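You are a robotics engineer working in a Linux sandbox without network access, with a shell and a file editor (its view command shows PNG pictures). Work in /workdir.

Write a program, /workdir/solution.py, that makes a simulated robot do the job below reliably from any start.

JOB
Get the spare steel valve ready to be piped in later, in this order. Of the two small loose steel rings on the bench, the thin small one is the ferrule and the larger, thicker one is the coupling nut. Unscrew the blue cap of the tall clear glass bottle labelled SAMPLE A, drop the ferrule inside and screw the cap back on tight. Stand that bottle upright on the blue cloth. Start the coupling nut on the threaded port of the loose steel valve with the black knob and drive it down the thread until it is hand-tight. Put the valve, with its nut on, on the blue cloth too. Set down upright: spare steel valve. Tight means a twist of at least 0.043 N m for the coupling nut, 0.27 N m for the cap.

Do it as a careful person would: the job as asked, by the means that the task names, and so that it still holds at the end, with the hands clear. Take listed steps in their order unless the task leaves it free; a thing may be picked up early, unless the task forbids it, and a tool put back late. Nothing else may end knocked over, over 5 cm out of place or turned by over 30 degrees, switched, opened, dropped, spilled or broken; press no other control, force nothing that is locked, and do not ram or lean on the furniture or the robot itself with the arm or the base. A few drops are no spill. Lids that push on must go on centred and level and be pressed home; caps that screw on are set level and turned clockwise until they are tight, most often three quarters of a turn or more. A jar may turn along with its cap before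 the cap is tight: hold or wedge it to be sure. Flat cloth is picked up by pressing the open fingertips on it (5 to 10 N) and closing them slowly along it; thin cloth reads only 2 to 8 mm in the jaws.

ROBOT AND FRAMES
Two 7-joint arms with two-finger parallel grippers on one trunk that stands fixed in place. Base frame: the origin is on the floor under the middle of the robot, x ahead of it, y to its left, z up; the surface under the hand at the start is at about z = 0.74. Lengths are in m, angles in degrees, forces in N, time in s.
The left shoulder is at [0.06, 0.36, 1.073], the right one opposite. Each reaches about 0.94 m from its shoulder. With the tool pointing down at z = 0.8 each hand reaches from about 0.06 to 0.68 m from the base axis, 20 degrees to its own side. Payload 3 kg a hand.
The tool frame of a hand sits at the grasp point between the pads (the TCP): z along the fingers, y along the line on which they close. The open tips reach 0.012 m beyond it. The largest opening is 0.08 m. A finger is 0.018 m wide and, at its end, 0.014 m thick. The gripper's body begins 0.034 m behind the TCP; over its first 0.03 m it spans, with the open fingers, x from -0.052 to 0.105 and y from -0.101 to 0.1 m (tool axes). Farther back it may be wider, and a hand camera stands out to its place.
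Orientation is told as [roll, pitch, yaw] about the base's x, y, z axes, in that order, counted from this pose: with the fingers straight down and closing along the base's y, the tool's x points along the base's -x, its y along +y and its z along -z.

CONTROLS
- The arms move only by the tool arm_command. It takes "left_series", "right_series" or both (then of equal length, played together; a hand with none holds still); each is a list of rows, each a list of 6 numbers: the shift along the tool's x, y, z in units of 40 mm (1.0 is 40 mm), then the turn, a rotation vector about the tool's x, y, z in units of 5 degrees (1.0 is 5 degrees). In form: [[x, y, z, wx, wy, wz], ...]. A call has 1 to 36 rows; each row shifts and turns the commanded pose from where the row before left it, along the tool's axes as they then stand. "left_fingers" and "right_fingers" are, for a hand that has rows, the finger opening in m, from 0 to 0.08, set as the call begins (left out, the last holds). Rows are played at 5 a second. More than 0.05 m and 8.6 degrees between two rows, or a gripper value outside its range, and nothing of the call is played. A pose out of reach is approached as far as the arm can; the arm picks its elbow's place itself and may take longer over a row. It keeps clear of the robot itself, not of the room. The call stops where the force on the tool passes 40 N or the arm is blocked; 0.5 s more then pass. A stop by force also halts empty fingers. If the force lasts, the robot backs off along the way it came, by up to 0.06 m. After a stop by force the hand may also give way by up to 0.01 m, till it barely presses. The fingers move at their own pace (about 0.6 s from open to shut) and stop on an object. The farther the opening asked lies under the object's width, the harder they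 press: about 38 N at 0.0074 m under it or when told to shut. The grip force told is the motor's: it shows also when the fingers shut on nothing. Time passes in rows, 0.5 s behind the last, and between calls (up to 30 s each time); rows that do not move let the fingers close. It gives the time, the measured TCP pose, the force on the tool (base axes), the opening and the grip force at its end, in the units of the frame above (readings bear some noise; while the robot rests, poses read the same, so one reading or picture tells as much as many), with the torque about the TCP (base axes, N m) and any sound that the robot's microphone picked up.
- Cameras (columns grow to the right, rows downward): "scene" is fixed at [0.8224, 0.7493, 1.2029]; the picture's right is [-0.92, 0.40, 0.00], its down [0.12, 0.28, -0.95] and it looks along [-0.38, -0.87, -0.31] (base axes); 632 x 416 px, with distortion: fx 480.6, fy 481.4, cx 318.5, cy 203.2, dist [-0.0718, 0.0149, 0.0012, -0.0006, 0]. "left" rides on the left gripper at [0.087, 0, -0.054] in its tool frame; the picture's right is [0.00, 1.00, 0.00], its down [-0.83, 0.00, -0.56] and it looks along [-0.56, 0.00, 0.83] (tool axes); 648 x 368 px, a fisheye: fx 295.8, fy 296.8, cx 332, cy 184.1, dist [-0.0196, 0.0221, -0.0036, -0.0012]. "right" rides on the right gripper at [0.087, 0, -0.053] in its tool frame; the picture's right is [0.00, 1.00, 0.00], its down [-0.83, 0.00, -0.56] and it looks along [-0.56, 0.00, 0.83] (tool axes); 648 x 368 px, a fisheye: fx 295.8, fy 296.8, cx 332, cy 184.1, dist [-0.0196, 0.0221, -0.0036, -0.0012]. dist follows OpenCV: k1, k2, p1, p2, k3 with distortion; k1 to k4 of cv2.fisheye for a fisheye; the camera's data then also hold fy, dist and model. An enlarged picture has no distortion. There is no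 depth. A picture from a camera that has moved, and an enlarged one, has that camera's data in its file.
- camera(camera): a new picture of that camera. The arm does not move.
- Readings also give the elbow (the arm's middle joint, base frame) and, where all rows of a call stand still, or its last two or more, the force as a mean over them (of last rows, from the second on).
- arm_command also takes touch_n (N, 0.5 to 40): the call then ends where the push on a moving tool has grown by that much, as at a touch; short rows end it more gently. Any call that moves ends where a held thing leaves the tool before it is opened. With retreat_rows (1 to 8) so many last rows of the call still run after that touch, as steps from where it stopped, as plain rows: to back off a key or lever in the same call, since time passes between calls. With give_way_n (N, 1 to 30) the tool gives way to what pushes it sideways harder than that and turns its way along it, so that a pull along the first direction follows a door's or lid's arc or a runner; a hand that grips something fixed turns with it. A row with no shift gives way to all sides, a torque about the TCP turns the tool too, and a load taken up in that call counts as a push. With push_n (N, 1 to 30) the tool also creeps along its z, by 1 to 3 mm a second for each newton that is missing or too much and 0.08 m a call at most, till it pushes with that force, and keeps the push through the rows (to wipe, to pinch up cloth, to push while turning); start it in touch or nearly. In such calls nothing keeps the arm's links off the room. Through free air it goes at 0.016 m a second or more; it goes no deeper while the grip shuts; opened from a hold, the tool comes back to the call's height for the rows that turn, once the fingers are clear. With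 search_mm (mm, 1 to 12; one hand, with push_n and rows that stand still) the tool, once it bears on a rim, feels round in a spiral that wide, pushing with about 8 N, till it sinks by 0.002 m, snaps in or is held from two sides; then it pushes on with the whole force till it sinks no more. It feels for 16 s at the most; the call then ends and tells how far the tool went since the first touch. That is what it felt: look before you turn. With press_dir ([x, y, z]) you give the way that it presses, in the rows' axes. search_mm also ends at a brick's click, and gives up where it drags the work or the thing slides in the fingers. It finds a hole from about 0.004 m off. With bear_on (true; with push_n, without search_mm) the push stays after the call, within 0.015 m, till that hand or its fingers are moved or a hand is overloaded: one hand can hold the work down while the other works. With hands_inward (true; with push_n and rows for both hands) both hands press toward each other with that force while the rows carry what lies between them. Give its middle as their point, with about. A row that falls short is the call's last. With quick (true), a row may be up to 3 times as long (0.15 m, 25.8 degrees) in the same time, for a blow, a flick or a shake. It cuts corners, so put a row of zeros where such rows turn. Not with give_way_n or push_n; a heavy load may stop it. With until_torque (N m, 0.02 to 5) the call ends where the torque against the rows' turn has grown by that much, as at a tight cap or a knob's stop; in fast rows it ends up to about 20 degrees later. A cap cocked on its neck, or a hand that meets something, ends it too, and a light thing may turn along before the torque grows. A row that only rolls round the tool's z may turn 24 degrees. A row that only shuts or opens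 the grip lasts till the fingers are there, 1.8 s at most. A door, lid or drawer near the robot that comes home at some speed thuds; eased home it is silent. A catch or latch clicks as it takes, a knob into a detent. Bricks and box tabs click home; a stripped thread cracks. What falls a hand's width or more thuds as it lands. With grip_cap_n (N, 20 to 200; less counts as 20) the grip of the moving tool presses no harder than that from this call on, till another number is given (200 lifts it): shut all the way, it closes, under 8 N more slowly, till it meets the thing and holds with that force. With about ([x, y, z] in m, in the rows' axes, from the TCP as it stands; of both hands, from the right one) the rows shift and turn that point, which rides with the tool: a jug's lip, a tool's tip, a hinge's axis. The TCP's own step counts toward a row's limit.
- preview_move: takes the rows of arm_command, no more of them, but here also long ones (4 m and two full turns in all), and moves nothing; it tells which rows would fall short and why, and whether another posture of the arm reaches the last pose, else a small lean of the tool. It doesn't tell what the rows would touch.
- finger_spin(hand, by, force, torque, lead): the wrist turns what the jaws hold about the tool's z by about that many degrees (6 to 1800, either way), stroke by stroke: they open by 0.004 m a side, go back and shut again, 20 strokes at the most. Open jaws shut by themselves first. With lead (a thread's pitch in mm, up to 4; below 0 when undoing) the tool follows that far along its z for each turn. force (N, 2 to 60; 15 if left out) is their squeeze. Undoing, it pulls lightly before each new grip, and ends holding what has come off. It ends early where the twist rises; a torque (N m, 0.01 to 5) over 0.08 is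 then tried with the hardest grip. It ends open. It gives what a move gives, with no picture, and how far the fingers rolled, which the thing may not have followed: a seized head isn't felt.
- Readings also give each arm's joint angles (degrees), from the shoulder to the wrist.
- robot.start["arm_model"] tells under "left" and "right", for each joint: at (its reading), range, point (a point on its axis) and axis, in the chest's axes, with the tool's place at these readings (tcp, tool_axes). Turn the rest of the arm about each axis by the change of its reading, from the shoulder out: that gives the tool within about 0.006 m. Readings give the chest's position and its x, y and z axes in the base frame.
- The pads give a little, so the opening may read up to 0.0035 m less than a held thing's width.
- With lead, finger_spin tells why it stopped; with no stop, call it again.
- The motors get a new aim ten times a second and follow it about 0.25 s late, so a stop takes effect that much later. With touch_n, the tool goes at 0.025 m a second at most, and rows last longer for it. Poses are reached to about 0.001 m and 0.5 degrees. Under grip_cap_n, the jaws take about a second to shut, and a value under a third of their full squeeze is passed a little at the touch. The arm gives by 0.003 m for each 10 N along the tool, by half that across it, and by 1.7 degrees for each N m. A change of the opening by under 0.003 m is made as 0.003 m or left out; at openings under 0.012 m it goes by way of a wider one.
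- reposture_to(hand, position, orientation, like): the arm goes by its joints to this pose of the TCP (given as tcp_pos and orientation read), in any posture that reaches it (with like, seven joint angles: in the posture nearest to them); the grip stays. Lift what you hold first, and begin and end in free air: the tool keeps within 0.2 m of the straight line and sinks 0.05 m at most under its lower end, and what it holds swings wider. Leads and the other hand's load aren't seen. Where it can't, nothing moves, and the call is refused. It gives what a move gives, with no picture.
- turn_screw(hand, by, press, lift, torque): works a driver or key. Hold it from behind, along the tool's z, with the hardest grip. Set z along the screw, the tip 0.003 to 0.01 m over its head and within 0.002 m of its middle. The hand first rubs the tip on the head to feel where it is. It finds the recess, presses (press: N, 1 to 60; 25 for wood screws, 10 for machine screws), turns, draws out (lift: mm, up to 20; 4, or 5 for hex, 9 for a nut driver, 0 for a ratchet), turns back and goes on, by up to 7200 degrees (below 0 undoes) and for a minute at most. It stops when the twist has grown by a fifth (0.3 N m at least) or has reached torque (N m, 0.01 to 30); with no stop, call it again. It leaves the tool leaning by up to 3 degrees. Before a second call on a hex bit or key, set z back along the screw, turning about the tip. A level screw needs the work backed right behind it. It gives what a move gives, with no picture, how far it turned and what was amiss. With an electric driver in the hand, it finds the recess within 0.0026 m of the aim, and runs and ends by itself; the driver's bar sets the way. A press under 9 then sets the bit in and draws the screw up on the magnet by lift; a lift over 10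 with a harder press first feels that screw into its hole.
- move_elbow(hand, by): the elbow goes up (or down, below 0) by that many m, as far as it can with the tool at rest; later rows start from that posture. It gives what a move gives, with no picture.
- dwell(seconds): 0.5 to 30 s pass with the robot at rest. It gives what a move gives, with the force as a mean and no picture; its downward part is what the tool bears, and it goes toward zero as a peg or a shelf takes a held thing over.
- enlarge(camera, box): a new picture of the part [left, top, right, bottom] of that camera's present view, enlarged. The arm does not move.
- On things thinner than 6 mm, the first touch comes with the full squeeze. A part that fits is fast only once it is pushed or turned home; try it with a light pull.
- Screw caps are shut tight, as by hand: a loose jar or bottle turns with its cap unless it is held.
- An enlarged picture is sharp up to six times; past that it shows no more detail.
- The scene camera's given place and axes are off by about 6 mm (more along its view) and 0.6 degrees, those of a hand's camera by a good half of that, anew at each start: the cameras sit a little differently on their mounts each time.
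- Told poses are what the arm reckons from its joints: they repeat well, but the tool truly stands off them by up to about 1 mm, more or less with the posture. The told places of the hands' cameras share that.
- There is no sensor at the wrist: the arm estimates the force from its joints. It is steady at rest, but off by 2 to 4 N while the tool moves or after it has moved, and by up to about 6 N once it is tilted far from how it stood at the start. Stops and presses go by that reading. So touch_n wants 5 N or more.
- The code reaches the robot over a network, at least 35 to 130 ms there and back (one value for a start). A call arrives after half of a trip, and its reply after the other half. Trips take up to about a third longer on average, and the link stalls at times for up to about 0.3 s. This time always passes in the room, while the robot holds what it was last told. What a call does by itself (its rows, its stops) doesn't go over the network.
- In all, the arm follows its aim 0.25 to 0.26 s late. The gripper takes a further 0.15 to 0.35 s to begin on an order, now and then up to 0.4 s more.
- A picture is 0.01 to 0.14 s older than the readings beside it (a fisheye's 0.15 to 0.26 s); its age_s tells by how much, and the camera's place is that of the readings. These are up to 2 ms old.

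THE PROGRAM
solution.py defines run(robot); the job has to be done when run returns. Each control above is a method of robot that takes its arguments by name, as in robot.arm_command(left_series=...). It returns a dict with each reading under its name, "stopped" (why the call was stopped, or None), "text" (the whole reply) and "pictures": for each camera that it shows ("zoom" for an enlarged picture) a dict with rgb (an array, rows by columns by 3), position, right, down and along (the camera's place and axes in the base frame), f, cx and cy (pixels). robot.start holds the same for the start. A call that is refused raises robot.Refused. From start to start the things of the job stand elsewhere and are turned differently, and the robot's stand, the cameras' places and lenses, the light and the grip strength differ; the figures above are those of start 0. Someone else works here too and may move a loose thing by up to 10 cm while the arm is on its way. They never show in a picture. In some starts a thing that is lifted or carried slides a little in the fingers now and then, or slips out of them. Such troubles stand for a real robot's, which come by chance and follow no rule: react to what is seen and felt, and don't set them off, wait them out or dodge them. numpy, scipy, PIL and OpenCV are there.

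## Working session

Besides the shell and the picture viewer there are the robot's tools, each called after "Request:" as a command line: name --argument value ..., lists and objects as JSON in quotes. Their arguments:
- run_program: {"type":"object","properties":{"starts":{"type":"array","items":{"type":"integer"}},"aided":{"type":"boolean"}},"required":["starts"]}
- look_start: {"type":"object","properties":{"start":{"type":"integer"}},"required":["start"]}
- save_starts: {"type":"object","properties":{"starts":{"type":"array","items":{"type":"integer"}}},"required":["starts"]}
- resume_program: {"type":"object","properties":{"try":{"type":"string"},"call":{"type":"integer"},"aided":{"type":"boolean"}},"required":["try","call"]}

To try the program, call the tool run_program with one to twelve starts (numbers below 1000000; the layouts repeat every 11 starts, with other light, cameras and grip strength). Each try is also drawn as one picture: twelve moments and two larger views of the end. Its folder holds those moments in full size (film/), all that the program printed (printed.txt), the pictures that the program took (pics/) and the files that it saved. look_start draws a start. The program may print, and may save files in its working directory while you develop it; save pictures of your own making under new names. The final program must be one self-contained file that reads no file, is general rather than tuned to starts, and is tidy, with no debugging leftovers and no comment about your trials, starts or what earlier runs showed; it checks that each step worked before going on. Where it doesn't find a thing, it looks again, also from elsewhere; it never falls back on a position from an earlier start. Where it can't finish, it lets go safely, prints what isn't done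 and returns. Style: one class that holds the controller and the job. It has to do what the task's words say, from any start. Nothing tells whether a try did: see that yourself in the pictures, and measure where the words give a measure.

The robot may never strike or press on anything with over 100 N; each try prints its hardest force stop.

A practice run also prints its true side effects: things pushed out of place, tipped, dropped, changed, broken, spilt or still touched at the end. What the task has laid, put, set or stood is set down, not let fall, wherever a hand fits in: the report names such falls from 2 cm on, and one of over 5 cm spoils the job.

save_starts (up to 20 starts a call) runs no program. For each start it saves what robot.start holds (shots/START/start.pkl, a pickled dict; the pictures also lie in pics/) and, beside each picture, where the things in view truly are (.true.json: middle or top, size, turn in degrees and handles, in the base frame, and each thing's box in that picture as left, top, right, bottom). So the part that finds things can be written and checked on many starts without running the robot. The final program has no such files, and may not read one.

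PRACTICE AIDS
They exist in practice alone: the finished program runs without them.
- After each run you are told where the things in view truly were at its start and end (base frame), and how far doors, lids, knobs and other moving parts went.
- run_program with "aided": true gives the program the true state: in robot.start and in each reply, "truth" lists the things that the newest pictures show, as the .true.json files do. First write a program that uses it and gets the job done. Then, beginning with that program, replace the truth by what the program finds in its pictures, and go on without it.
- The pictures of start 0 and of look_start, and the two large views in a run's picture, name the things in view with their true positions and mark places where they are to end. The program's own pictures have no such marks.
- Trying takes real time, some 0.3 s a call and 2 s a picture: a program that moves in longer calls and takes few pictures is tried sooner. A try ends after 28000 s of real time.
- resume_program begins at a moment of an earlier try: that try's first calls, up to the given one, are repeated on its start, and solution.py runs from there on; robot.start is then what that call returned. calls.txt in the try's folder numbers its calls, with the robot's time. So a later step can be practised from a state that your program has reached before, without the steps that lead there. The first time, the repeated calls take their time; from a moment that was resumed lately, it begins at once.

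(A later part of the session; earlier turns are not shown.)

```bash
cd /workdir; python3 -c "
import json,glob
for s in range(20):
    T={}
    for c in ['scene','left','right']:
        j=json.load(open(f'shots/{s}/pics/000_{c}.true.json'))
        it=j if isinstance(j,list) else j.get('things',j)
        for t in it:
            T.setdefault(t['name'],[t,[]])[1].append(c)
    print('---',s)
    for n,(t,cs) in T.items():
        if s<1 or any(w in n for w in ['nut','ferr','valve','bottle','cloth']) or n=='cap':
            print(n,{k:v for k,v in t.items() if k not in ('name','box')},cs)
"
```

```text
--- 0
lab bottle {'centre': [0.595, -0.219, 0.808], 'size': [0.07, 0.07, 0.136], 'yaw': 124.0, 'tilt': 0, 'foot_top_z': [0.74, 0.876]} ['scene', 'left', 'right']
steel ferrule {'centre': [0.782, -0.204, 0.744], 'size': [0.025, 0.024, 0.008], 'yaw': -31.0, 'tilt': 0, 'foot_top_z': [0.74, 0.748]} ['scene', 'left', 'right']
wiping cloth {'centre': [0.417, 0.148, 0.741], 'corners': [[0.531, 0.028, 0.741], [0.536, 0.267, 0.741], [0.295, 0.274, 0.741], [0.29, 0.035, 0.741]], 'top_z': 0.742, 'own_corners': [[0.295, 0.274, 0.741], [0.29, 0.035, 0.741], [0.531, 0.028, 0.741], [0.536, 0.267, 0.741]], 'lies_open': 1.0} ['scene', 'left', 'right']
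spare angle valve {'centre': [0.468, -0.358, 0.79], 'size': [0.081, 0.072, 0.1], 'yaw': -130.0, 'tilt': 0, 'foot_top_z': [0.74, 0.84]} ['scene', 'left', 'right']
cap {'centre': [0.595, -0.219, 0.869], 'size': [0.047, 0.047, 0.026], 'yaw': 124.0, 'tilt': 0, 'foot_top_z': [0.856, 0.882]} ['scene', 'left', 'right']
front organiser lid {'centre': [0.697, 0.277, 0.896], 'handles': [[0.671, 0.277, 0.899]], 'moves': 'turns', 'axis': [0.0, 1.0, 0.0], 'pivot': [0.721, 0.42, 0.898], 'now': -0.0, 'shut_open': [0.0, 100.0]} ['scene', 'left', 'right']
second organiser lid {'centre': [0.754, 0.277, 0.896], 'handles': [[0.728, 0.277, 0.899]], 'moves': 'turns', 'axis': [0.0, 1.0, 0.0], 'pivot': [0.778, 0.42, 0.898], 'now': -0.0, 'shut_open': [0.0, 100.0]} ['scene', 'left', 'right']
slit foam collar {'centre': [0.765, -0.387, 0.907], 'corners': [[0.825, -0.43, 0.913], [0.822, -0.337, 0.918], [0.707, -0.334, 0.907], [0.715, -0.448, 0.911]], 'top_z': 0.919} ['scene', 'left', 'right']
spare valve knob {'centre': [0.501, -0.314, 0.764], 'handles': [[0.502, -0.313, 0.764]], 'moves': 'turns', 'axis': [0.64, 0.77, 0.0], 'pivot': [0.494, -0.323, 0.764], 'now': -0.0, 'shut_open': [0.0, 180.0]} ['scene', 'left', 'right']
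foam pad {'centre': [0.762, -0.384, 0.882], 'corners': [[0.835, -0.408, 0.886], [0.799, -0.314, 0.877], [0.697, -0.335, 0.882], [0.733, -0.458, 0.875]], 'top_z': 0.894} ['scene', 'left', 'right']
lid {'centre': [0.59, 0.36, 0.829], 'size': [0.051, 0.051, 0.015], 'yaw': -90.0, 'tilt': 0, 'foot_top_z': [0.821, 0.836]} ['scene', 'left', 'right']
ultrasonic cleaner lid {'centre': [0.762, -0.396, 0.867], 'handles': [[0.637, -0.393, 0.868]], 'moves': 'turns', 'axis': [0.03, 1.0, 0.0], 'pivot': [0.876, -0.399, 0.868], 'now': -0.0, 'shut_open': [0.0, 100.0]} ['scene', 'left', 'right']
soapy water tray {'centre': [0.578, -0.4, 0.761], 'size': [0.14, 0.088, 0.042], 'yaw': -90.0, 'tilt': 0, 'foot_top_z': [0.74, 0.782]} ['scene', 'left', 'right']
third organiser lid {'centre': [0.811, 0.277, 0.896], 'handles': [[0.785, 0.277, 0.899]], 'moves': 'turns', 'axis': [0.0, 1.0, 0.0], 'pivot': [0.835, 0.42, 0.898], 'now': -0.0, 'shut_open': [0.0, 100.0]} ['scene', 'left', 'right']
marker pen {'centre': [0.655, 0.025, 0.749], 'size': [0.135, 0.02, 0.018], 'yaw': -82.0, 'tilt': 0, 'foot_top_z': [0.74, 0.758]} ['scene', 'left', 'right']
silica sand jar {'centre': [0.59, 0.36, 0.786], 'size': [0.06, 0.06, 0.093], 'yaw': -90.0, 'tilt': 0, 'foot_top_z': [0.74, 0.833]} ['scene', 'left', 'right']
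--- 1
lab bottle {'centre': [0.49, -0.218, 0.808], 'size': [0.07, 0.07, 0.136], 'yaw': -128.0, 'tilt': 0, 'foot_top_z': [0.74, 0.876]} ['scene', 'left', 'right']
steel ferrule {'centre': [0.853, -0.144, 0.744], 'size': [0.025, 0.024, 0.008], 'yaw': 164.0, 'tilt': 0, 'foot_top_z': [0.74, 0.748]} ['scene', 'left', 'right']
wiping cloth {'centre': [0.367, 0.098, 0.741], 'corners': [[0.481, -0.022, 0.741], [0.486, 0.217, 0.741], [0.244, 0.224, 0.741], [0.24, -0.015, 0.741]], 'top_z': 0.742, 'own_corners': [[0.244, 0.224, 0.741], [0.24, -0.015, 0.741], [0.481, -0.022, 0.741], [0.486, 0.217, 0.741]], 'lies_open': 1.0} ['scene', 'left', 'right']
spare angle valve {'centre': [0.39, -0.497, 0.79], 'size': [0.081, 0.072, 0.1], 'yaw': -39.0, 'tilt': 0, 'foot_top_z': [0.74, 0.84]} ['scene', 'left', 'right']
cap {'centre': [0.49, -0.218, 0.869], 'size': [0.047, 0.047, 0.026], 'yaw': -128.0, 'tilt': 0, 'foot_top_z': [0.856, 0.882]} ['scene', 'left', 'right']
spare valve knob {'centre': [0.346, -0.465, 0.764], 'handles': [[0.344, -0.463, 0.764]], 'moves': 'turns', 'axis': [-0.78, 0.63, 0.0], 'pivot': [0.354, -0.472, 0.764], 'now': -0.0, 'shut_open': [0.0, 180.0]} ['scene', 'left', 'right']
--- 2
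lab bottle {'centre': [0.513, -0.234, 0.808], 'size': [0.07, 0.07, 0.136], 'yaw': -14.0, 'tilt': 0, 'foot_top_z': [0.74, 0.876]} ['scene', 'left', 'right']
steel ferrule {'centre': [0.726, -0.148, 0.744], 'size': [0.025, 0.024, 0.008], 'yaw': -108.0, 'tilt': 0, 'foot_top_z': [0.74, 0.748]} ['scene', 'left', 'right']
wiping cloth {'centre': [0.367, 0.098, 0.741], 'corners': [[0.481, -0.022, 0.741], [0.486, 0.217, 0.741], [0.245, 0.224, 0.741], [0.24, -0.015, 0.741]], 'top_z': 0.742, 'own_corners': [[0.245, 0.224, 0.741], [0.24, -0.015, 0.741], [0.481, -0.022, 0.741], [0.486, 0.217, 0.741]], 'lies_open': 1.0} ['scene', 'left', 'right']
spare angle valve {'centre': [0.309, -0.197, 0.79], 'size': [0.081, 0.072, 0.1], 'yaw': -144.0, 'tilt': 0, 'foot_top_z': [0.74, 0.84]} ['scene', 'left', 'right']
cap {'centre': [0.513, -0.234, 0.869], 'size': [0.047, 0.047, 0.026], 'yaw': -14.0, 'tilt': 0, 'foot_top_z': [0.856, 0.882]} ['scene', 'left', 'right']
spare valve knob {'centre': [0.352, -0.162, 0.764], 'handles': [[0.354, -0.161, 0.764]], 'moves': 'turns', 'axis': [0.81, 0.59, 0.0], 'pivot': [0.343, -0.168, 0.764], 'now': -0.0, 'shut_open': [0.0, 180.0]} ['scene', 'left', 'right']
--- 3
lab bottle {'centre': [0.541, -0.294, 0.808], 'size': [0.07, 0.07, 0.136], 'yaw': 100.0, 'tilt': 0, 'foot_top_z': [0.74, 0.876]} ['scene', 'left', 'right']
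steel ferrule {'centre': [0.676, -0.379, 0.744], 'size': [0.025, 0.024, 0.008], 'yaw': 121.0, 'tilt': 0, 'foot_top_z': [0.74, 0.748]} ['scene', 'left', 'right']
wiping cloth {'centre': [0.367, -0.002, 0.741], 'corners': [[0.481, -0.122, 0.741], [0.486, 0.117, 0.741], [0.244, 0.124, 0.741], [0.24, -0.115, 0.741]], 'top_z': 0.742, 'own_corners': [[0.244, 0.124, 0.741], [0.24, -0.115, 0.741], [0.481, -0.122, 0.741], [0.486, 0.117, 0.741]], 'lies_open': 1.0} ['scene', 'left', 'right']
spare angle valve {'centre': [0.299, -0.269, 0.79], 'size': [0.081, 0.072, 0.1], 'yaw': 68.0, 'tilt': 0, 'foot_top_z': [0.74, 0.84]} ['scene', 'left', 'right']
cap {'centre': [0.541, -0.294, 0.869], 'size': [0.047, 0.047, 0.026], 'yaw': 100.0, 'tilt': 0, 'foot_top_z': [0.856, 0.882]} ['scene', 'left', 'right']
spare valve knob {'centre': [0.281, -0.322, 0.764], 'handles': [[0.28, -0.324, 0.764]], 'moves': 'turns', 'axis': [-0.37, -0.93, 0.0], 'pivot': [0.285, -0.311, 0.764], 'now': -0.0, 'shut_open': [0.0, 180.0]} ['scene', 'left', 'right']
--- 4
lab bottle {'centre': [0.504, -0.075, 0.808], 'size': [0.07, 0.07, 0.136], 'yaw': -55.0, 'tilt': 0, 'foot_top_z': [0.74, 0.876]} ['scene', 'left', 'right']
steel ferrule {'centre': [0.79, -0.121, 0.744], 'size': [0.025, 0.024, 0.008], 'yaw': 159.0, 'tilt': 0, 'foot_top_z': [0.74, 0.748]} ['scene', 'left', 'right']
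wiping cloth {'centre': [0.367, 0.098, 0.741], 'corners': [[0.481, -0.022, 0.741], [0.486, 0.217, 0.741], [0.244, 0.224, 0.741], [0.24, -0.015, 0.741]], 'top_z': 0.742, 'own_corners': [[0.244, 0.224, 0.741], [0.24, -0.015, 0.741], [0.481, -0.022, 0.741], [0.486, 0.217, 0.741]], 'lies_open': 1.0} ['scene', 'left', 'right']
spare angle valve {'centre': [0.337, -0.397, 0.79], 'size': [0.081, 0.072, 0.1], 'yaw': -48.0, 'tilt': 0, 'foot_top_z': [0.74, 0.84]} ['scene', 'left', 'right']
--- 5
lab bottle {'centre': [0.481, -0.086, 0.808], 'size': [0.07, 0.07, 0.136], 'yaw': 137.0, 'tilt': 0, 'foot_top_z': [0.74, 0.876]} ['scene', 'left', 'right']
steel ferrule {'centre': [0.68, -0.129, 0.744], 'size': [0.025, 0.024, 0.008], 'yaw': -20.0, 'tilt': 0, 'foot_top_z': [0.74, 0.748]} ['scene', 'left', 'right']
wiping cloth {'centre': [0.367, 0.098, 0.741], 'corners': [[0.481, -0.022, 0.741], [0.486, 0.217, 0.741], [0.245, 0.224, 0.741], [0.24, -0.015, 0.741]], 'top_z': 0.742, 'own_corners': [[0.245, 0.224, 0.741], [0.24, -0.015, 0.741], [0.481, -0.022, 0.741], [0.486, 0.217, 0.741]], 'lies_open': 1.0} ['scene', 'left', 'right']
spare angle valve {'centre': [0.384, -0.412, 0.79], 'size': [0.081, 0.072, 0.1], 'yaw': -170.0, 'tilt': 0, 'foot_top_z': [0.74, 0.84]} ['scene', 'left', 'right']
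cap {'centre': [0.481, -0.086, 0.869], 'size': [0.047, 0.047, 0.026], 'yaw': 137.0, 'tilt': 0, 'foot_top_z': [0.856, 0.882]} ['scene', 'left', 'right']
spare valve knob {'centre': [0.438, -0.4, 0.764], 'handles': [[0.44, -0.399, 0.764]], 'moves': 'turns', 'axis': [0.98, 0.18, 0.0], 'pivot': [0.427, -0.401, 0.764], 'now': -0.0, 'shut_open': [0.0, 180.0]} ['scene', 'left', 'right']
--- 6
lab bottle {'centre': [0.587, -0.384, 0.808], 'size': [0.07, 0.07, 0.136], 'yaw': 0.0, 'tilt': 0, 'foot_top_z': [0.74, 0.876]} ['scene', 'left', 'right']
steel ferrule {'centre': [0.731, -0.294, 0.744], 'size': [0.025, 0.024, 0.008], 'yaw': 78.0, 'tilt': 0, 'foot_top_z': [0.74, 0.748]} ['scene', 'left', 'right']
wiping cloth {'centre': [0.417, -0.052, 0.741], 'corners': [[0.531, -0.172, 0.741], [0.536, 0.067, 0.741], [0.294, 0.074, 0.741], [0.29, -0.165, 0.741]], 'top_z': 0.742, 'own_corners': [[0.294, 0.074, 0.741], [0.29, -0.165, 0.741], [0.531, -0.172, 0.741], [0.536, 0.067, 0.741]], 'lies_open': 1.0} ['scene', 'left', 'right']
spare angle valve {'centre': [0.439, -0.269, 0.79], 'size': [0.081, 0.072, 0.1], 'yaw': 6.0, 'tilt': 0, 'foot_top_z': [0.74, 0.84]} ['scene', 'left', 'right']
cap {'centre': [0.587, -0.384, 0.869], 'size': [0.047, 0.047, 0.026], 'yaw': 0.0, 'tilt': 0, 'foot_top_z': [0.856, 0.882]} ['scene', 'left', 'right']
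spare valve knob {'centre': [0.385, -0.278, 0.764], 'handles': [[0.383, -0.278, 0.764]], 'moves': 'turns', 'axis': [-0.99, -0.11, 0.0], 'pivot': [0.396, -0.277, 0.764], 'now': -0.0, 'shut_open': [0.0, 180.0]} ['scene', 'left', 'right']
--- 7
lab bottle {'centre': [0.544, -0.224, 0.808], 'size': [0.07, 0.07, 0.136], 'yaw': 62.0, 'tilt': 0, 'foot_top_z': [0.74, 0.876]} ['scene', 'left', 'right']
steel ferrule {'centre': [0.725, -0.13, 0.744], 'size': [0.025, 0.024, 0.008], 'yaw': -83.0, 'tilt': 0, 'foot_top_z': [0.74, 0.748]} ['scene', 'left', 'right']
wiping cloth {'centre': [0.367, 0.098, 0.741], 'corners': [[0.481, -0.022, 0.741], [0.486, 0.217, 0.741], [0.244, 0.224, 0.741], [0.24, -0.015, 0.741]], 'top_z': 0.742, 'own_corners': [[0.244, 0.224, 0.741], [0.24, -0.015, 0.741], [0.481, -0.022, 0.741], [0.486, 0.217, 0.741]], 'lies_open': 1.0} ['scene', 'left', 'right']
spare angle valve {'centre': [0.393, -0.484, 0.79], 'size': [0.081, 0.072, 0.1], 'yaw': 107.0, 'tilt': 0, 'foot_top_z': [0.74, 0.84]} ['scene', 'left', 'right']
cap {'centre': [0.544, -0.224, 0.869], 'size': [0.047, 0.047, 0.026], 'yaw': 62.0, 'tilt': 0, 'foot_top_z': [0.856, 0.882]} ['scene', 'left', 'right']
--- 8
lab bottle {'centre': [0.555, -0.252, 0.808], 'size': [0.07, 0.07, 0.136], 'yaw': -169.0, 'tilt': 0, 'foot_top_z': [0.74, 0.876]} ['scene', 'left', 'right']
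steel ferrule {'centre': [0.787, -0.148, 0.744], 'size': [0.025, 0.024, 0.008], 'yaw': 24.0, 'tilt': 0, 'foot_top_z': [0.74, 0.748]} ['scene', 'left', 'right']
wiping cloth {'centre': [0.417, 0.148, 0.741], 'corners': [[0.531, 0.028, 0.741], [0.536, 0.267, 0.741], [0.295, 0.274, 0.741], [0.29, 0.035, 0.741]], 'top_z': 0.742, 'own_corners': [[0.295, 0.274, 0.741], [0.29, 0.035, 0.741], [0.531, 0.028, 0.741], [0.536, 0.267, 0.741]], 'lies_open': 1.0} ['scene', 'left', 'right']
spare angle valve {'centre': [0.434, -0.324, 0.79], 'size': [0.081, 0.072, 0.1], 'yaw': -104.0, 'tilt': 0, 'foot_top_z': [0.74, 0.84]} ['scene', 'left', 'right']
cap {'centre': [0.555, -0.252, 0.869], 'size': [0.047, 0.047, 0.026], 'yaw': -169.0, 'tilt': 0, 'foot_top_z': [0.856, 0.882]} ['scene', 'left', 'right']
spare valve knob {'centre': [0.445, -0.27, 0.764], 'handles': [[0.446, -0.268, 0.764]], 'moves': 'turns', 'axis': [0.25, 0.97, 0.0], 'pivot': [0.443, -0.281, 0.764], 'now': -0.0, 'shut_open': [0.0, 180.0]} ['scene', 'left', 'right']
--- 9
lab bottle {'centre': [0.54, -0.239, 0.808], 'size': [0.07, 0.07, 0.136], 'yaw': 30.0, 'tilt': 0, 'foot_top_z': [0.74, 0.876]} ['scene', 'left', 'right']
steel ferrule {'centre': [0.707, -0.332, 0.744], 'size': [0.025, 0.024, 0.008], 'yaw': -38.0, 'tilt': 0, 'foot_top_z': [0.74, 0.748]} ['scene', 'left', 'right']
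wiping cloth {'centre': [0.417, 0.048, 0.741], 'corners': [[0.531, -0.072, 0.741], [0.536, 0.167, 0.741], [0.294, 0.174, 0.741], [0.29, -0.065, 0.741]], 'top_z': 0.742, 'own_corners': [[0.294, 0.174, 0.741], [0.29, -0.065, 0.741], [0.531, -0.072, 0.741], [0.536, 0.167, 0.741]], 'lies_open': 1.0} ['scene', 'left', 'right']
spare angle valve {'centre': [0.348, -0.418, 0.79], 'size': [0.081, 0.072, 0.1], 'yaw': -37.0, 'tilt': 0, 'foot_top_z': [0.74, 0.84]} ['scene', 'left', 'right']
cap {'centre': [0.54, -0.239, 0.869], 'size': [0.047, 0.047, 0.026], 'yaw': 30.0, 'tilt': 0, 'foot_top_z': [0.856, 0.882]} ['scene', 'left', 'right']
spare valve knob {'centre': [0.303, -0.387, 0.764], 'handles': [[0.301, -0.386, 0.764]], 'moves': 'turns', 'axis': [-0.8, 0.61, 0.0], 'pivot': [0.311, -0.394, 0.764], 'now': -0.0, 'shut_open': [0.0, 180.0]} ['scene', 'left', 'right']
--- 10
lab bottle {'centre': [0.592, -0.28, 0.808], 'size': [0.07, 0.07, 0.136], 'yaw': 124.0, 'tilt': 0, 'foot_top_z': [0.74, 0.876]} ['scene', 'left', 'right']
steel ferrule {'centre': [0.81, -0.155, 0.744], 'size': [0.025, 0.024, 0.008], 'yaw': -2.0, 'tilt': 0, 'foot_top_z': [0.74, 0.748]} ['scene', 'left', 'right']
wiping cloth {'centre': [0.467, 0.098, 0.741], 'corners': [[0.581, -0.022, 0.741], [0.586, 0.217, 0.741], [0.344, 0.224, 0.741], [0.34, -0.015, 0.741]], 'top_z': 0.742, 'own_corners': [[0.344, 0.224, 0.741], [0.34, -0.015, 0.741], [0.581, -0.022, 0.741], [0.586, 0.217, 0.741]], 'lies_open': 1.0} ['scene', 'left', 'right']
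spare angle valve {'centre': [0.378, -0.392, 0.79], 'size': [0.081, 0.072, 0.1], 'yaw': -173.0, 'tilt': 0, 'foot_top_z': [0.74, 0.84]} ['scene', 'left', 'right']
cap {'centre': [0.592, -0.28, 0.869], 'size': [0.047, 0.047, 0.026], 'yaw': 124.0, 'tilt': 0, 'foot_top_z': [0.856, 0.882]} ['scene', 'left', 'right']
spare valve knob {'centre': [0.432, -0.382, 0.764], 'handles': [[0.434, -0.382, 0.764]], 'moves': 'turns', 'axis': [0.99, 0.13, 0.0], 'pivot': [0.421, -0.383, 0.764], 'now': -0.0, 'shut_open': [0.0, 180.0]} ['scene', 'left', 'right']
--- 11
lab bottle {'centre': [0.595, -0.219, 0.808], 'size': [0.07, 0.07, 0.136], 'yaw': 124.0, 'tilt': 0, 'foot_top_z': [0.74, 0.876]} ['scene', 'left', 'right']
steel ferrule {'centre': [0.782, -0.204, 0.744], 'size': [0.025, 0.024, 0.008], 'yaw': -31.0, 'tilt': 0, 'foot_top_z': [0.74, 0.748]} ['scene', 'left', 'right']
wiping cloth {'centre': [0.417, 0.148, 0.741], 'corners': [[0.531, 0.028, 0.741], [0.536, 0.267, 0.741], [0.295, 0.274, 0.741], [0.29, 0.035, 0.741]], 'top_z': 0.742, 'own_corners': [[0.295, 0.274, 0.741], [0.29, 0.035, 0.741], [0.531, 0.028, 0.741], [0.536, 0.267, 0.741]], 'lies_open': 1.0} ['scene', 'left', 'right']
spare angle valve {'centre': [0.468, -0.358, 0.79], 'size': [0.081, 0.072, 0.1], 'yaw': -130.0, 'tilt': 0, 'foot_top_z': [0.74, 0.84]} ['scene', 'left', 'right']
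cap {'centre': [0.595, -0.219, 0.869], 'size': [0.047, 0.047, 0.026], 'yaw': 124.0, 'tilt': 0, 'foot_top_z': [0.856, 0.882]} ['scene', 'left', 'right']
spare valve knob {'centre': [0.501, -0.314, 0.764], 'handles': [[0.502, -0.313, 0.764]], 'moves': 'turns', 'axis': [0.64, 0.77, 0.0], 'pivot': [0.494, -0.323, 0.764], 'now': -0.0, 'shut_open': [0.0, 180.0]} ['scene', 'left', 'right']
--- 12
lab bottle {'centre': [0.49, -0.218, 0.808], 'size': [0.07, 0.07, 0.136], 'yaw': -128.0, 'tilt': 0, 'foot_top_z': [0.74, 0.876]} ['scene', 'left', 'right']
steel ferrule {'centre': [0.853, -0.144, 0.744], 'size': [0.025, 0.024, 0.008], 'yaw': 164.0, 'tilt': 0, 'foot_top_z': [0.74, 0.748]} ['scene', 'left', 'right']
wiping cloth {'centre': [0.367, 0.098, 0.741], 'corners': [[0.481, -0.022, 0.741], [0.486, 0.217, 0.741], [0.244, 0.224, 0.741], [0.24, -0.015, 0.741]], 'top_z': 0.742, 'own_corners': [[0.244, 0.224, 0.741], [0.24, -0.015, 0.741], [0.481, -0.022, 0.741], [0.486, 0.217, 0.741]], 'lies_open': 1.0} ['scene', 'left', 'right']
spare angle valve {'centre': [0.39, -0.497, 0.79], 'size': [0.081, 0.072, 0.1], 'yaw': -39.0, 'tilt': 0, 'foot_top_z': [0.74, 0.84]} ['scene', 'left', 'right']
cap {'centre': [0.49, -0.218, 0.869], 'size': [0.047, 0.047, 0.026], 'yaw': -128.0, 'tilt': 0, 'foot_top_z': [0.856, 0.882]} ['scene', 'left', 'right']
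spare valve knob {'centre': [0.346, -0.465, 0.764], 'handles': [[0.344, -0.463, 0.764]], 'moves': 'turns', 'axis': [-0.78, 0.63, 0.0], 'pivot': [0.354, -0.472, 0.764], 'now': -0.0, 'shut_open': [0.0, 180.0]} ['scene', 'left', 'right']
--- 13
lab bottle {'centre': [0.513, -0.234, 0.808], 'size': [0.07, 0.07, 0.136], 'yaw': -14.0, 'tilt': 0, 'foot_top_z': [0.74, 0.876]} ['scene', 'left', 'right']
steel ferrule {'centre': [0.726, -0.148, 0.744], 'size': [0.025, 0.024, 0.008], 'yaw': -107.0, 'tilt': 0, 'foot_top_z': [0.74, 0.748]} ['scene', 'left', 'right']
wiping cloth {'centre': [0.367, 0.098, 0.741], 'corners': [[0.481, -0.022, 0.741], [0.486, 0.217, 0.741], [0.244, 0.224, 0.741], [0.24, -0.015, 0.741]], 'top_z': 0.742, 'own_corners': [[0.244, 0.224, 0.741], [0.24, -0.015, 0.741], [0.481, -0.022, 0.741], [0.486, 0.217, 0.741]], 'lies_open': 1.0} ['scene', 'left', 'right']
spare angle valve {'centre': [0.309, -0.196, 0.79], 'size': [0.081, 0.072, 0.1], 'yaw': -144.0, 'tilt': 0, 'foot_top_z': [0.74, 0.84]} ['scene', 'left', 'right']
cap {'centre': [0.513, -0.234, 0.869], 'size': [0.047, 0.047, 0.026], 'yaw': -14.0, 'tilt': 0, 'foot_top_z': [0.856, 0.882]} ['scene', 'left', 'right']
spare valve knob {'centre': [0.352, -0.162, 0.764], 'handles': [[0.354, -0.16, 0.764]], 'moves': 'turns', 'axis': [0.81, 0.59, 0.0], 'pivot': [0.343, -0.168, 0.764], 'now': -0.0, 'shut_open': [0.0, 180.0]} ['scene', 'left', 'right']
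--- 14
lab bottle {'centre': [0.541, -0.294, 0.808], 'size': [0.07, 0.07, 0.136], 'yaw': 100.0, 'tilt': 0, 'foot_top_z': [0.74, 0.876]} ['scene', 'left', 'right']
steel ferrule {'centre': [0.676, -0.379, 0.744], 'size': [0.025, 0.024, 0.008], 'yaw': 121.0, 'tilt': 0, 'foot_top_z': [0.74, 0.748]} ['scene', 'left', 'right']
wiping cloth {'centre': [0.367, -0.002, 0.741], 'corners': [[0.481, -0.122, 0.741], [0.486, 0.117, 0.741], [0.244, 0.124, 0.741], [0.24, -0.115, 0.741]], 'top_z': 0.742, 'own_corners': [[0.244, 0.124, 0.741], [0.24, -0.115, 0.741], [0.481, -0.122, 0.741], [0.486, 0.117, 0.741]], 'lies_open': 1.0} ['scene', 'left', 'right']
spare angle valve {'centre': [0.299, -0.269, 0.79], 'size': [0.081, 0.072, 0.1], 'yaw': 68.0, 'tilt': 0, 'foot_top_z': [0.74, 0.84]} ['scene', 'left', 'right']
cap {'centre': [0.541, -0.294, 0.869], 'size': [0.047, 0.047, 0.026], 'yaw': 100.0, 'tilt': 0, 'foot_top_z': [0.856, 0.882]} ['scene', 'left', 'right']
--- 15
lab bottle {'centre': [0.504, -0.075, 0.808], 'size': [0.07, 0.07, 0.136], 'yaw': -55.0, 'tilt': 0, 'foot_top_z': [0.74, 0.876]} ['scene', 'left', 'right']
steel ferrule {'centre': [0.79, -0.121, 0.744], 'size': [0.025, 0.024, 0.008], 'yaw': 159.0, 'tilt': 0, 'foot_top_z': [0.74, 0.748]} ['scene', 'left', 'right']
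wiping cloth {'centre': [0.367, 0.098, 0.741], 'corners': [[0.481, -0.022, 0.741], [0.486, 0.217, 0.741], [0.244, 0.224, 0.741], [0.24, -0.015, 0.741]], 'top_z': 0.742, 'own_corners': [[0.244, 0.224, 0.741], [0.24, -0.015, 0.741], [0.481, -0.022, 0.741], [0.486, 0.217, 0.741]], 'lies_open': 1.0} ['scene', 'left', 'right']
spare angle valve {'centre': [0.337, -0.397, 0.79], 'size': [0.081, 0.072, 0.1], 'yaw': -48.0, 'tilt': 0, 'foot_top_z': [0.74, 0.84]} ['scene', 'left', 'right']
cap {'centre': [0.504, -0.075, 0.869], 'size': [0.047, 0.047, 0.026], 'yaw': -55.0, 'tilt': 0, 'foot_top_z': [0.856, 0.882]} ['scene', 'left', 'right']
--- 16
lab bottle {'centre': [0.481, -0.086, 0.808], 'size': [0.07, 0.07, 0.136], 'yaw': 137.0, 'tilt': 0, 'foot_top_z': [0.74, 0.876]} ['scene', 'left', 'right']
steel ferrule {'centre': [0.68, -0.129, 0.744], 'size': [0.025, 0.024, 0.008], 'yaw': -20.0, 'tilt': 0, 'foot_top_z': [0.74, 0.748]} ['scene', 'left', 'right']
wiping cloth {'centre': [0.367, 0.098, 0.741], 'corners': [[0.481, -0.022, 0.741], [0.486, 0.217, 0.741], [0.245, 0.224, 0.741], [0.24, -0.015, 0.741]], 'top_z': 0.742, 'own_corners': [[0.245, 0.224, 0.741], [0.24, -0.015, 0.741], [0.481, -0.022, 0.741], [0.486, 0.217, 0.741]], 'lies_open': 1.0} ['scene', 'left', 'right']
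spare angle valve {'centre': [0.384, -0.412, 0.79], 'size': [0.081, 0.072, 0.1], 'yaw': -170.0, 'tilt': 0, 'foot_top_z': [0.74, 0.84]} ['scene', 'left', 'right']
cap {'centre': [0.481, -0.086, 0.869], 'size': [0.047, 0.047, 0.026], 'yaw': 137.0, 'tilt': 0, 'foot_top_z': [0.856, 0.882]} ['scene', 'left', 'right']
spare valve knob {'centre': [0.438, -0.4, 0.764], 'handles': [[0.44, -0.399, 0.764]], 'moves': 'turns', 'axis': [0.98, 0.18, 0.0], 'pivot': [0.427, -0.401, 0.764], 'now': -0.0, 'shut_open': [0.0, 180.0]} ['scene', 'left', 'right']
--- 17
lab bottle {'centre': [0.587, -0.384, 0.808], 'size': [0.07, 0.07, 0.136], 'yaw': 0.0, 'tilt': 0, 'foot_top_z': [0.74, 0.876]} ['scene', 'left', 'right']
steel ferrule {'centre': [0.731, -0.294, 0.744], 'size': [0.025, 0.024, 0.008], 'yaw': 78.0, 'tilt': 0, 'foot_top_z': [0.74, 0.748]} ['scene', 'left', 'right']
wiping cloth {'centre': [0.417, -0.052, 0.741], 'corners': [[0.531, -0.172, 0.741], [0.536, 0.067, 0.741], [0.294, 0.074, 0.741], [0.29, -0.165, 0.741]], 'top_z': 0.742, 'own_corners': [[0.294, 0.074, 0.741], [0.29, -0.165, 0.741], [0.531, -0.172, 0.741], [0.536, 0.067, 0.741]], 'lies_open': 1.0} ['scene', 'left', 'right']
spare angle valve {'centre': [0.439, -0.269, 0.79], 'size': [0.081, 0.072, 0.1], 'yaw': 6.0, 'tilt': 0, 'foot_top_z': [0.74, 0.84]} ['scene', 'left', 'right']
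cap {'centre': [0.587, -0.384, 0.869], 'size': [0.047, 0.047, 0.026], 'yaw': 0.0, 'tilt': 0, 'foot_top_z': [0.856, 0.882]} ['scene', 'left', 'right']
spare valve knob {'centre': [0.385, -0.278, 0.764], 'handles': [[0.383, -0.278, 0.764]], 'moves': 'turns', 'axis': [-0.99, -0.11, 0.0], 'pivot': [0.396, -0.277, 0.764], 'now': -0.0, 'shut_open': [0.0, 180.0]} ['scene', 'left', 'right']
--- 18
lab bottle {'centre': [0.544, -0.224, 0.808], 'size': [0.07, 0.07, 0.136], 'yaw': 62.0, 'tilt': 0, 'foot_top_z': [0.74, 0.876]} ['scene', 'left', 'right']
steel ferrule {'centre': [0.725, -0.13, 0.744], 'size': [0.025, 0.024, 0.008], 'yaw': -83.0, 'tilt': 0, 'foot_top_z': [0.74, 0.748]} ['scene', 'left', 'right']
wiping cloth {'centre': [0.367, 0.098, 0.741], 'corners': [[0.481, -0.022, 0.741], [0.486, 0.217, 0.741], [0.244, 0.224, 0.741], [0.24, -0.015, 0.741]], 'top_z': 0.742, 'own_corners': [[0.244, 0.224, 0.741], [0.24, -0.015, 0.741], [0.481, -0.022, 0.741], [0.486, 0.217, 0.741]], 'lies_open': 1.0} ['scene', 'left', 'right']
spare angle valve {'centre': [0.393, -0.484, 0.79], 'size': [0.081, 0.072, 0.1], 'yaw': 107.0, 'tilt': 0, 'foot_top_z': [0.74, 0.84]} ['scene', 'left', 'right']
cap {'centre': [0.544, -0.224, 0.869], 'size': [0.047, 0.047, 0.026], 'yaw': 62.0, 'tilt': 0, 'foot_top_z': [0.856, 0.882]} ['scene', 'left', 'right']
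--- 19
lab bottle {'centre': [0.555, -0.252, 0.808], 'size': [0.07, 0.07, 0.136], 'yaw': -169.0, 'tilt': 0, 'foot_top_z': [0.74, 0.876]} ['scene', 'left', 'right']
steel ferrule {'centre': [0.787, -0.148, 0.744], 'size': [0.025, 0.024, 0.008], 'yaw': 24.0, 'tilt': 0, 'foot_top_z': [0.74, 0.748]} ['scene', 'left', 'right']
wiping cloth {'centre': [0.417, 0.148, 0.741], 'corners': [[0.531, 0.028, 0.741], [0.536, 0.267, 0.741], [0.294, 0.274, 0.741], [0.29, 0.035, 0.741]], 'top_z': 0.742, 'own_corners': [[0.294, 0.274, 0.741], [0.29, 0.035, 0.741], [0.531, 0.028, 0.741], [0.536, 0.267, 0.741]], 'lies_open': 1.0} ['scene', 'left', 'right']
spare angle valve {'centre': [0.434, -0.324, 0.79], 'size': [0.081, 0.072, 0.1], 'yaw': -104.0, 'tilt': 0, 'foot_top_z': [0.74, 0.84]} ['scene', 'left', 'right']
cap {'centre': [0.555, -0.252, 0.869], 'size': [0.047, 0.047, 0.026], 'yaw': -169.0, 'tilt': 0, 'foot_top_z': [0.856, 0.882]} ['scene', 'left', 'right']
spare valve knob {'centre': [0.445, -0.27, 0.764], 'handles': [[0.446, -0.268, 0.764]], 'moves': 'turns', 'axis': [0.25, 0.97, 0.0], 'pivot': [0.443, -0.281, 0.764], 'now': -0.0, 'shut_open': [0.0, 180.0]} ['scene', 'left', 'right']
```

```bash
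cd /workdir; cat > util.py <<'E'
import json,pickle,numpy as np,cv2
from PIL import Image
def truth(s):
    T={}
    for c in ['scene','left','right']:
        for t in json.load(open(f'shots/{s}/pics/000_{c}.true.json'))['things']:
            T.setdefault(t['name'],t)
    return T
def start(s): return pickle.load(open(f'shots/{s}/start.pkl','rb'))
def sheet(ims,cols,fn,scale=1):
    h=max(i.shape[0] for i in ims); w=max(i.shape[1] for i in ims)
    rows=(len(ims)+cols-1)//cols
    S=np.zeros((rows*h,cols*w,3),np.uint8)
    for k,i in enumerate(ims): S[k//cols*h:k//cols*h+i.shape[0],k%cols*w:k%cols*w+i.shape[1]]=i
    if scale!=1: S=cv2.resize(S,None,fx=scale,fy=scale,interpolation=cv2.INTER_CUBIC if scale>1 else cv2.INTER_AREA)
    Image.fromarray(S).save(fn)
E
mkdir -p v; python3 -c "
from util import *
for s in range(11):
    T=truth(s); d=start(s)
    print(s,d['left_tcp_pos'],d['right_tcp_pos'],d['chest position'],d['pictures']['scene']['position'])
    print('   ',[(n,t['centre']) for n,t in T.items() if not any(w in n for w in ['ferr','valve','bottle','cloth'])])
d=start(0)
sheet([d['pictures'][c]['rgb'] for c in ['right','left']],1,'v/a.png',2)
sheet([d['pictures'][c]['rgb'] for c in ['scene']],1,'v/b.png',2)
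"
```

```text
0 [0.5018, 0.1117, 1.1349] [0.4663, -0.3488, 1.147] [0.0, 0.0001, 1.073] [0.8224 0.7493 1.2029]
    [('cap', [0.595, -0.219, 0.869]), ('front organiser lid', [0.697, 0.277, 0.896]), ('second organiser lid', [0.754, 0.277, 0.896]), ('slit foam collar', [0.765, -0.387, 0.907]), ('foam pad', [0.762, -0.384, 0.882]), ('lid', [0.59, 0.36, 0.829]), ('ultrasonic cleaner lid', [0.762, -0.396, 0.867]), ('soapy water tray', [0.578, -0.4, 0.761]), ('third organiser lid', [0.811, 0.277, 0.896]), ('marker pen', [0.655, 0.025, 0.749]), ('silica sand jar', [0.59, 0.36, 0.786])]
1 [0.5418, 0.0613, 1.1939] [0.431, -0.4727, 1.1156] [-0.0, -0.0001, 1.073] [1.2187 0.8493 1.3684]
    [('slit foam collar', [0.715, -0.436, 0.907]), ('front organiser lid', [0.647, 0.227, 0.896]), ('cap', [0.49, -0.218, 0.869]), ('foam pad', [0.712, -0.434, 0.882]), ('ultrasonic cleaner lid', [0.712, -0.446, 0.867]), ('soapy water tray', [0.528, -0.45, 0.761]), ('second organiser lid', [0.704, 0.227, 0.896]), ('third organiser lid', [0.761, 0.227, 0.896]), ('measuring jug', [0.59, -0.7, 0.812]), ('ultrasonic cleaner start key', [0.704, -0.343, 0.815]), ('lab thermometer', [0.26, -0.6, 0.745])]
2 [0.3343, 0.035, 1.1564] [0.5673, -0.4023, 1.0956] [-0.0002, -0.0001, 1.0731] [0.2622 0.6958 1.2486]
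    [('slit foam collar', [0.715, -0.437, 0.907]), ('foam pad', [0.712, -0.434, 0.882]), ('ultrasonic cleaner lid', [0.712, -0.446, 0.867]), ('cap', [0.513, -0.234, 0.869]), ('ultrasonic cleaner start key', [0.704, -0.343, 0.815]), ('ultrasonic cleaner', [0.721, -0.444, 0.802]), ('soapy water tray', [0.528, -0.45, 0.761]), ('lower rod holder bolt', [0.937, -0.451, 1.075]), ('lower rod holder', [0.937, -0.488, 1.078]), ('spare lead plug', [0.734, -0.308, 0.748]), ('measuring jug', [0.59, -0.7, 0.812])]
3 [0.5905, -0.021, 1.1197] [0.3458, -0.3924, 1.09] [0.0001, -0.0001, 1.0729] [0.6088 0.6609 1.2716]
    [('front organiser lid', [0.647, 0.127, 0.896]), ('second organiser lid', [0.704, 0.127, 0.896]), ('cap', [0.541, -0.294, 0.869]), ('third organiser lid', [0.761, 0.127, 0.896]), ('centring ring', [0.646, 0.127, 0.832]), ('flange clamp', [0.748, 0.042, 0.836]), ('rear organiser lid', [0.818, 0.127, 0.896]), ('hose nozzle', [0.815, 0.049, 0.851]), ('lid', [0.54, 0.21, 0.829])]
4 [0.6195, 0.1403, 1.1845] [0.4579, -0.4233, 1.1667] [0.0002, -0.0001, 1.073] [ 0.0982 -0.9397  1.209 ]
    [('front organiser lid', [0.647, 0.227, 0.896]), ('second organiser lid', [0.704, 0.227, 0.896]), ('third organiser lid', [0.761, 0.227, 0.896]), ('rear organiser lid', [0.818, 0.227, 0.896]), ('blank flange', [0.702, 0.149, 0.834]), ('slit foam collar', [0.715, -0.436, 0.907]), ('flange clamp jaw', [0.769, 0.142, 0.836]), ('foam pad', [0.712, -0.434, 0.882]), ('ultrasonic cleaner lid', [0.712, -0.446, 0.867])]
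5 [0.3349, 0.0284, 1.158] [0.4348, -0.3549, 1.1214] [-0.0, -0.0, 1.0731] [ 0.2418 -0.9861  1.2545]
    [('cap', [0.481, -0.086, 0.869]), ('slit foam collar', [0.715, -0.437, 0.907]), ('foam pad', [0.712, -0.434, 0.882]), ('ultrasonic cleaner lid', [0.712, -0.446, 0.867]), ('soapy water tray', [0.528, -0.45, 0.761]), ('ultrasonic cleaner start key', [0.704, -0.343, 0.815]), ('ultrasonic cleaner', [0.721, -0.444, 0.802])]
6 [0.5333, -0.0163, 1.149] [0.3433, -0.393, 1.1937] [-0.0001, -0.0001, 1.073] [ 0.2918 -0.9685  1.257 ]
    [('front organiser lid', [0.697, 0.077, 0.896]), ('second organiser lid', [0.754, 0.077, 0.896]), ('lid', [0.59, 0.16, 0.829]), ('third organiser lid', [0.811, 0.077, 0.896]), ('cap', [0.587, -0.384, 0.869]), ('silica sand jar', [0.59, 0.16, 0.786]), ('rear organiser lid', [0.868, 0.077, 0.896]), ('marker pen', [0.655, -0.175, 0.749]), ('black parts organiser', [0.823, 0.077, 0.82])]
7 [0.5317, -0.0048, 1.1093] [0.4565, -0.3778, 1.1863] [-0.0, -0.0002, 1.073] [0.1068 0.6779 1.1707]
    [('cap', [0.544, -0.224, 0.869]), ('front organiser lid', [0.647, 0.227, 0.896]), ('second organiser lid', [0.704, 0.227, 0.896]), ('marker pen', [0.605, -0.025, 0.749]), ('slit foam collar', [0.715, -0.436, 0.907]), ('third organiser lid', [0.761, 0.227, 0.896]), ('foam pad', [0.712, -0.434, 0.882]), ('ultrasonic cleaner lid', [0.712, -0.446, 0.867]), ('lid', [0.54, 0.31, 0.829]), ('rear organiser lid', [0.818, 0.227, 0.896]), ('black parts organiser', [0.773, 0.227, 0.82]), ('soapy water tray', [0.528, -0.45, 0.761])]
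8 [0.5405, 0.122, 1.0984] [0.4393, -0.351, 1.1519] [0.0002, -0.0002, 1.073] [0.1608 1.0734 1.318 ]
    [('front organiser lid', [0.697, 0.277, 0.896]), ('cap', [0.555, -0.252, 0.869]), ('second organiser lid', [0.754, 0.277, 0.896]), ('lid', [0.59, 0.36, 0.829]), ('third organiser lid', [0.811, 0.277, 0.896]), ('marker pen', [0.655, 0.025, 0.749]), ('silica sand jar', [0.59, 0.36, 0.786]), ('slit foam collar', [0.765, -0.387, 0.907]), ('rear organiser lid', [0.868, 0.277, 0.896]), ('foam pad', [0.762, -0.384, 0.882])]
9 [0.5463, -0.012, 1.1934] [0.4402, -0.3806, 1.1552] [-0.0, -0.0001, 1.0728] [0.4216 0.6746 1.2733]
    [('cap', [0.54, -0.239, 0.869]), ('front organiser lid', [0.697, 0.177, 0.896]), ('second organiser lid', [0.754, 0.177, 0.896]), ('slit foam collar', [0.765, -0.487, 0.907]), ('foam pad', [0.762, -0.484, 0.882]), ('third organiser lid', [0.811, 0.177, 0.896]), ('soapy water tray', [0.578, -0.5, 0.761]), ('ultrasonic cleaner lid', [0.762, -0.496, 0.867])]
10 [0.4072, 0.0492, 1.0939] [0.4932, -0.4723, 1.1656] [0.0, -0.0, 1.0732] [ 0.0994 -0.9073  1.1578]
    [('cap', [0.592, -0.28, 0.869]), ('slit foam collar', [0.815, -0.436, 0.907]), ('foam pad', [0.812, -0.434, 0.882]), ('front organiser lid', [0.747, 0.227, 0.896]), ('soapy water tray', [0.628, -0.45, 0.761]), ('lid', [0.64, 0.31, 0.829]), ('ultrasonic cleaner lid', [0.812, -0.446, 0.867])]
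```

View /workdir/v/a.png

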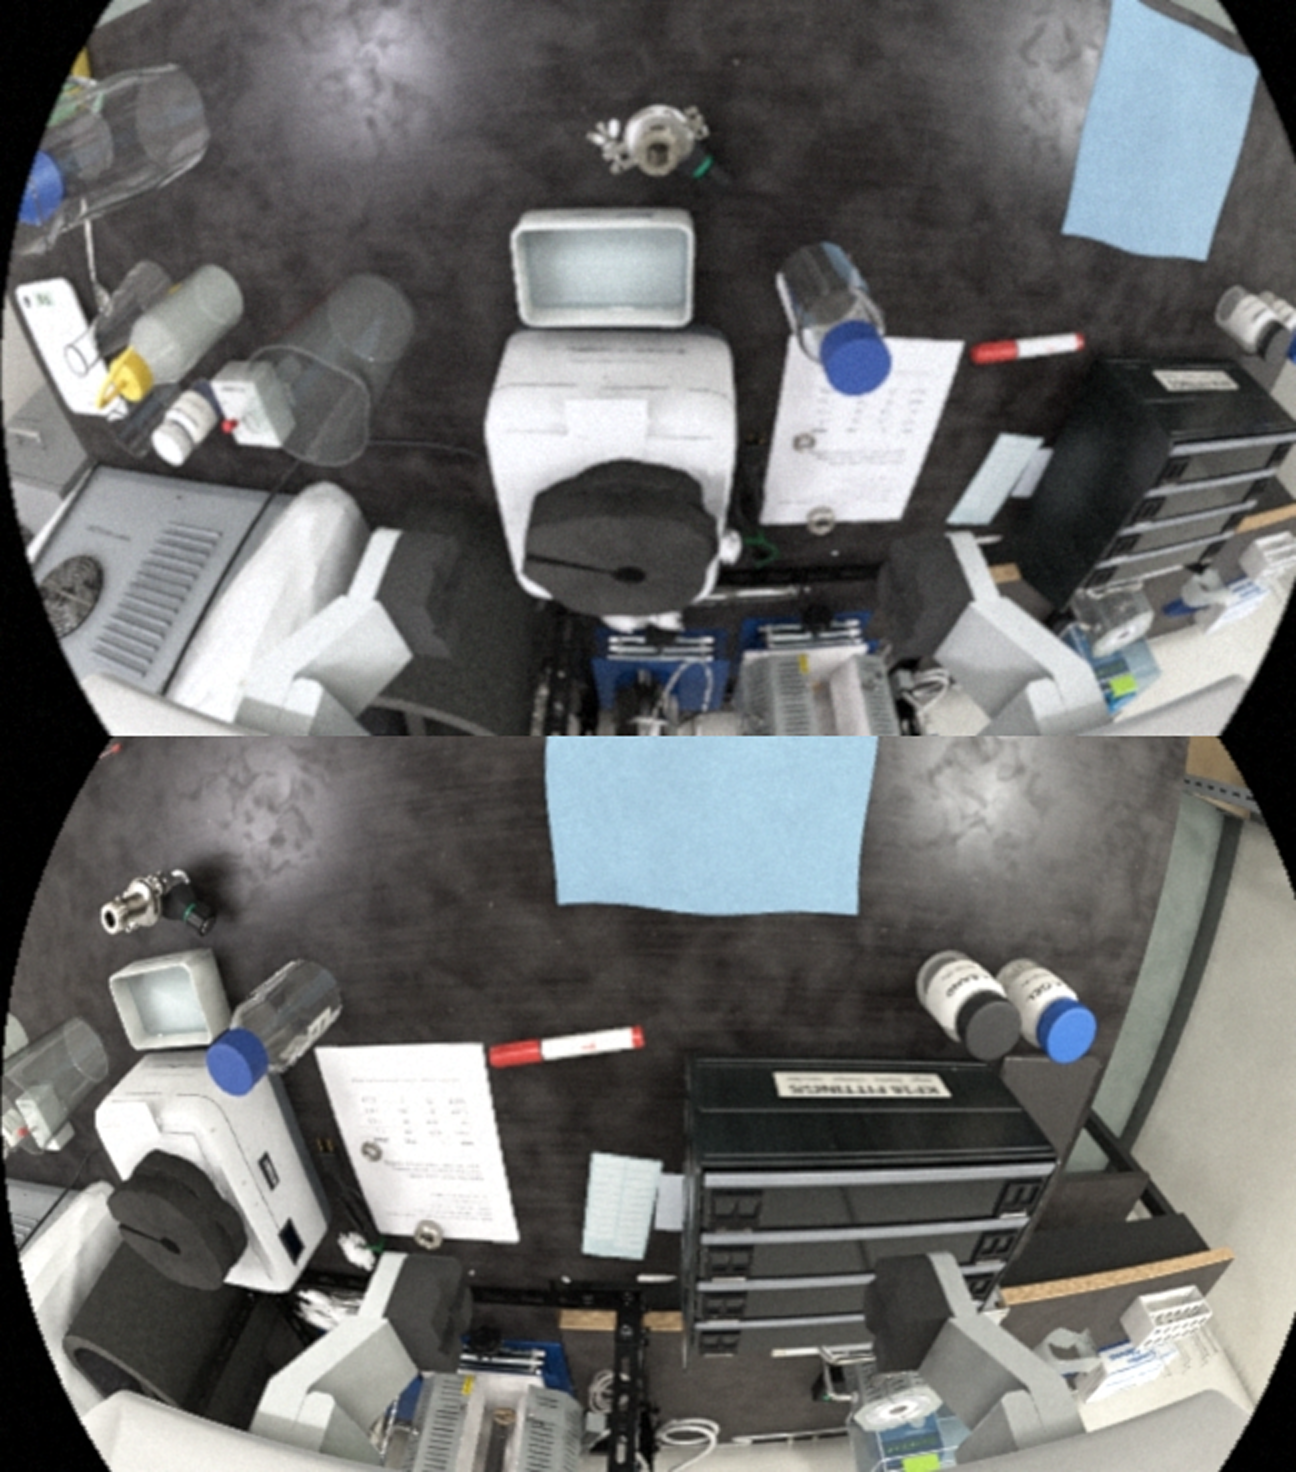

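View /workdir/v/b.png

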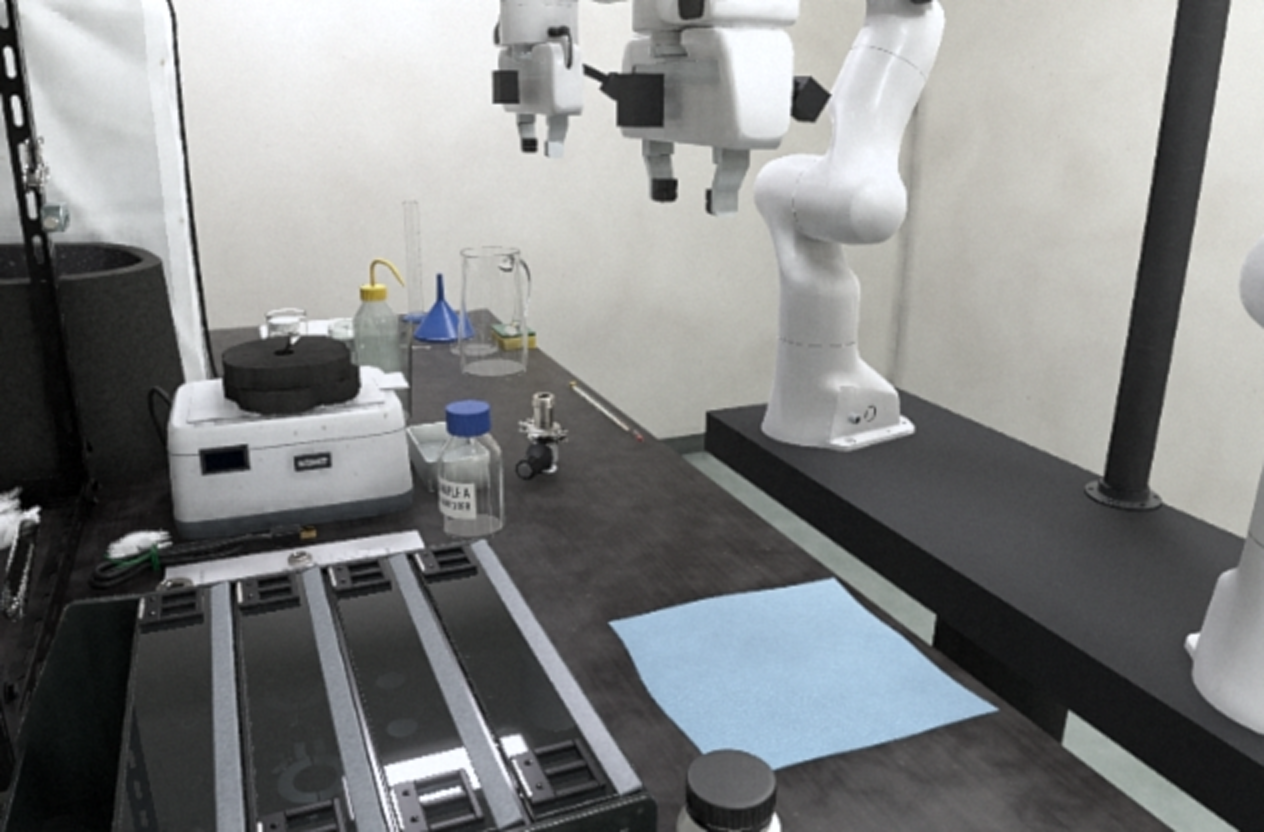

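```bash
cd /workdir; python3 -c "
from util import *
for g in range(3):
    ims=[]
    for s in range(1+g*4,min(1+g*4+4,12)):
        d=start(s)
        ims+=[d['pictures'][c]['rgb'] for c in ['right','left']]
    sheet(ims,2,f'v/a{g}.png',1.2)
sheet([start(s)['pictures']['scene']['rgb'] for s in range(1,13)],3,'v/b.png')
"
```

```text
(no output)
```

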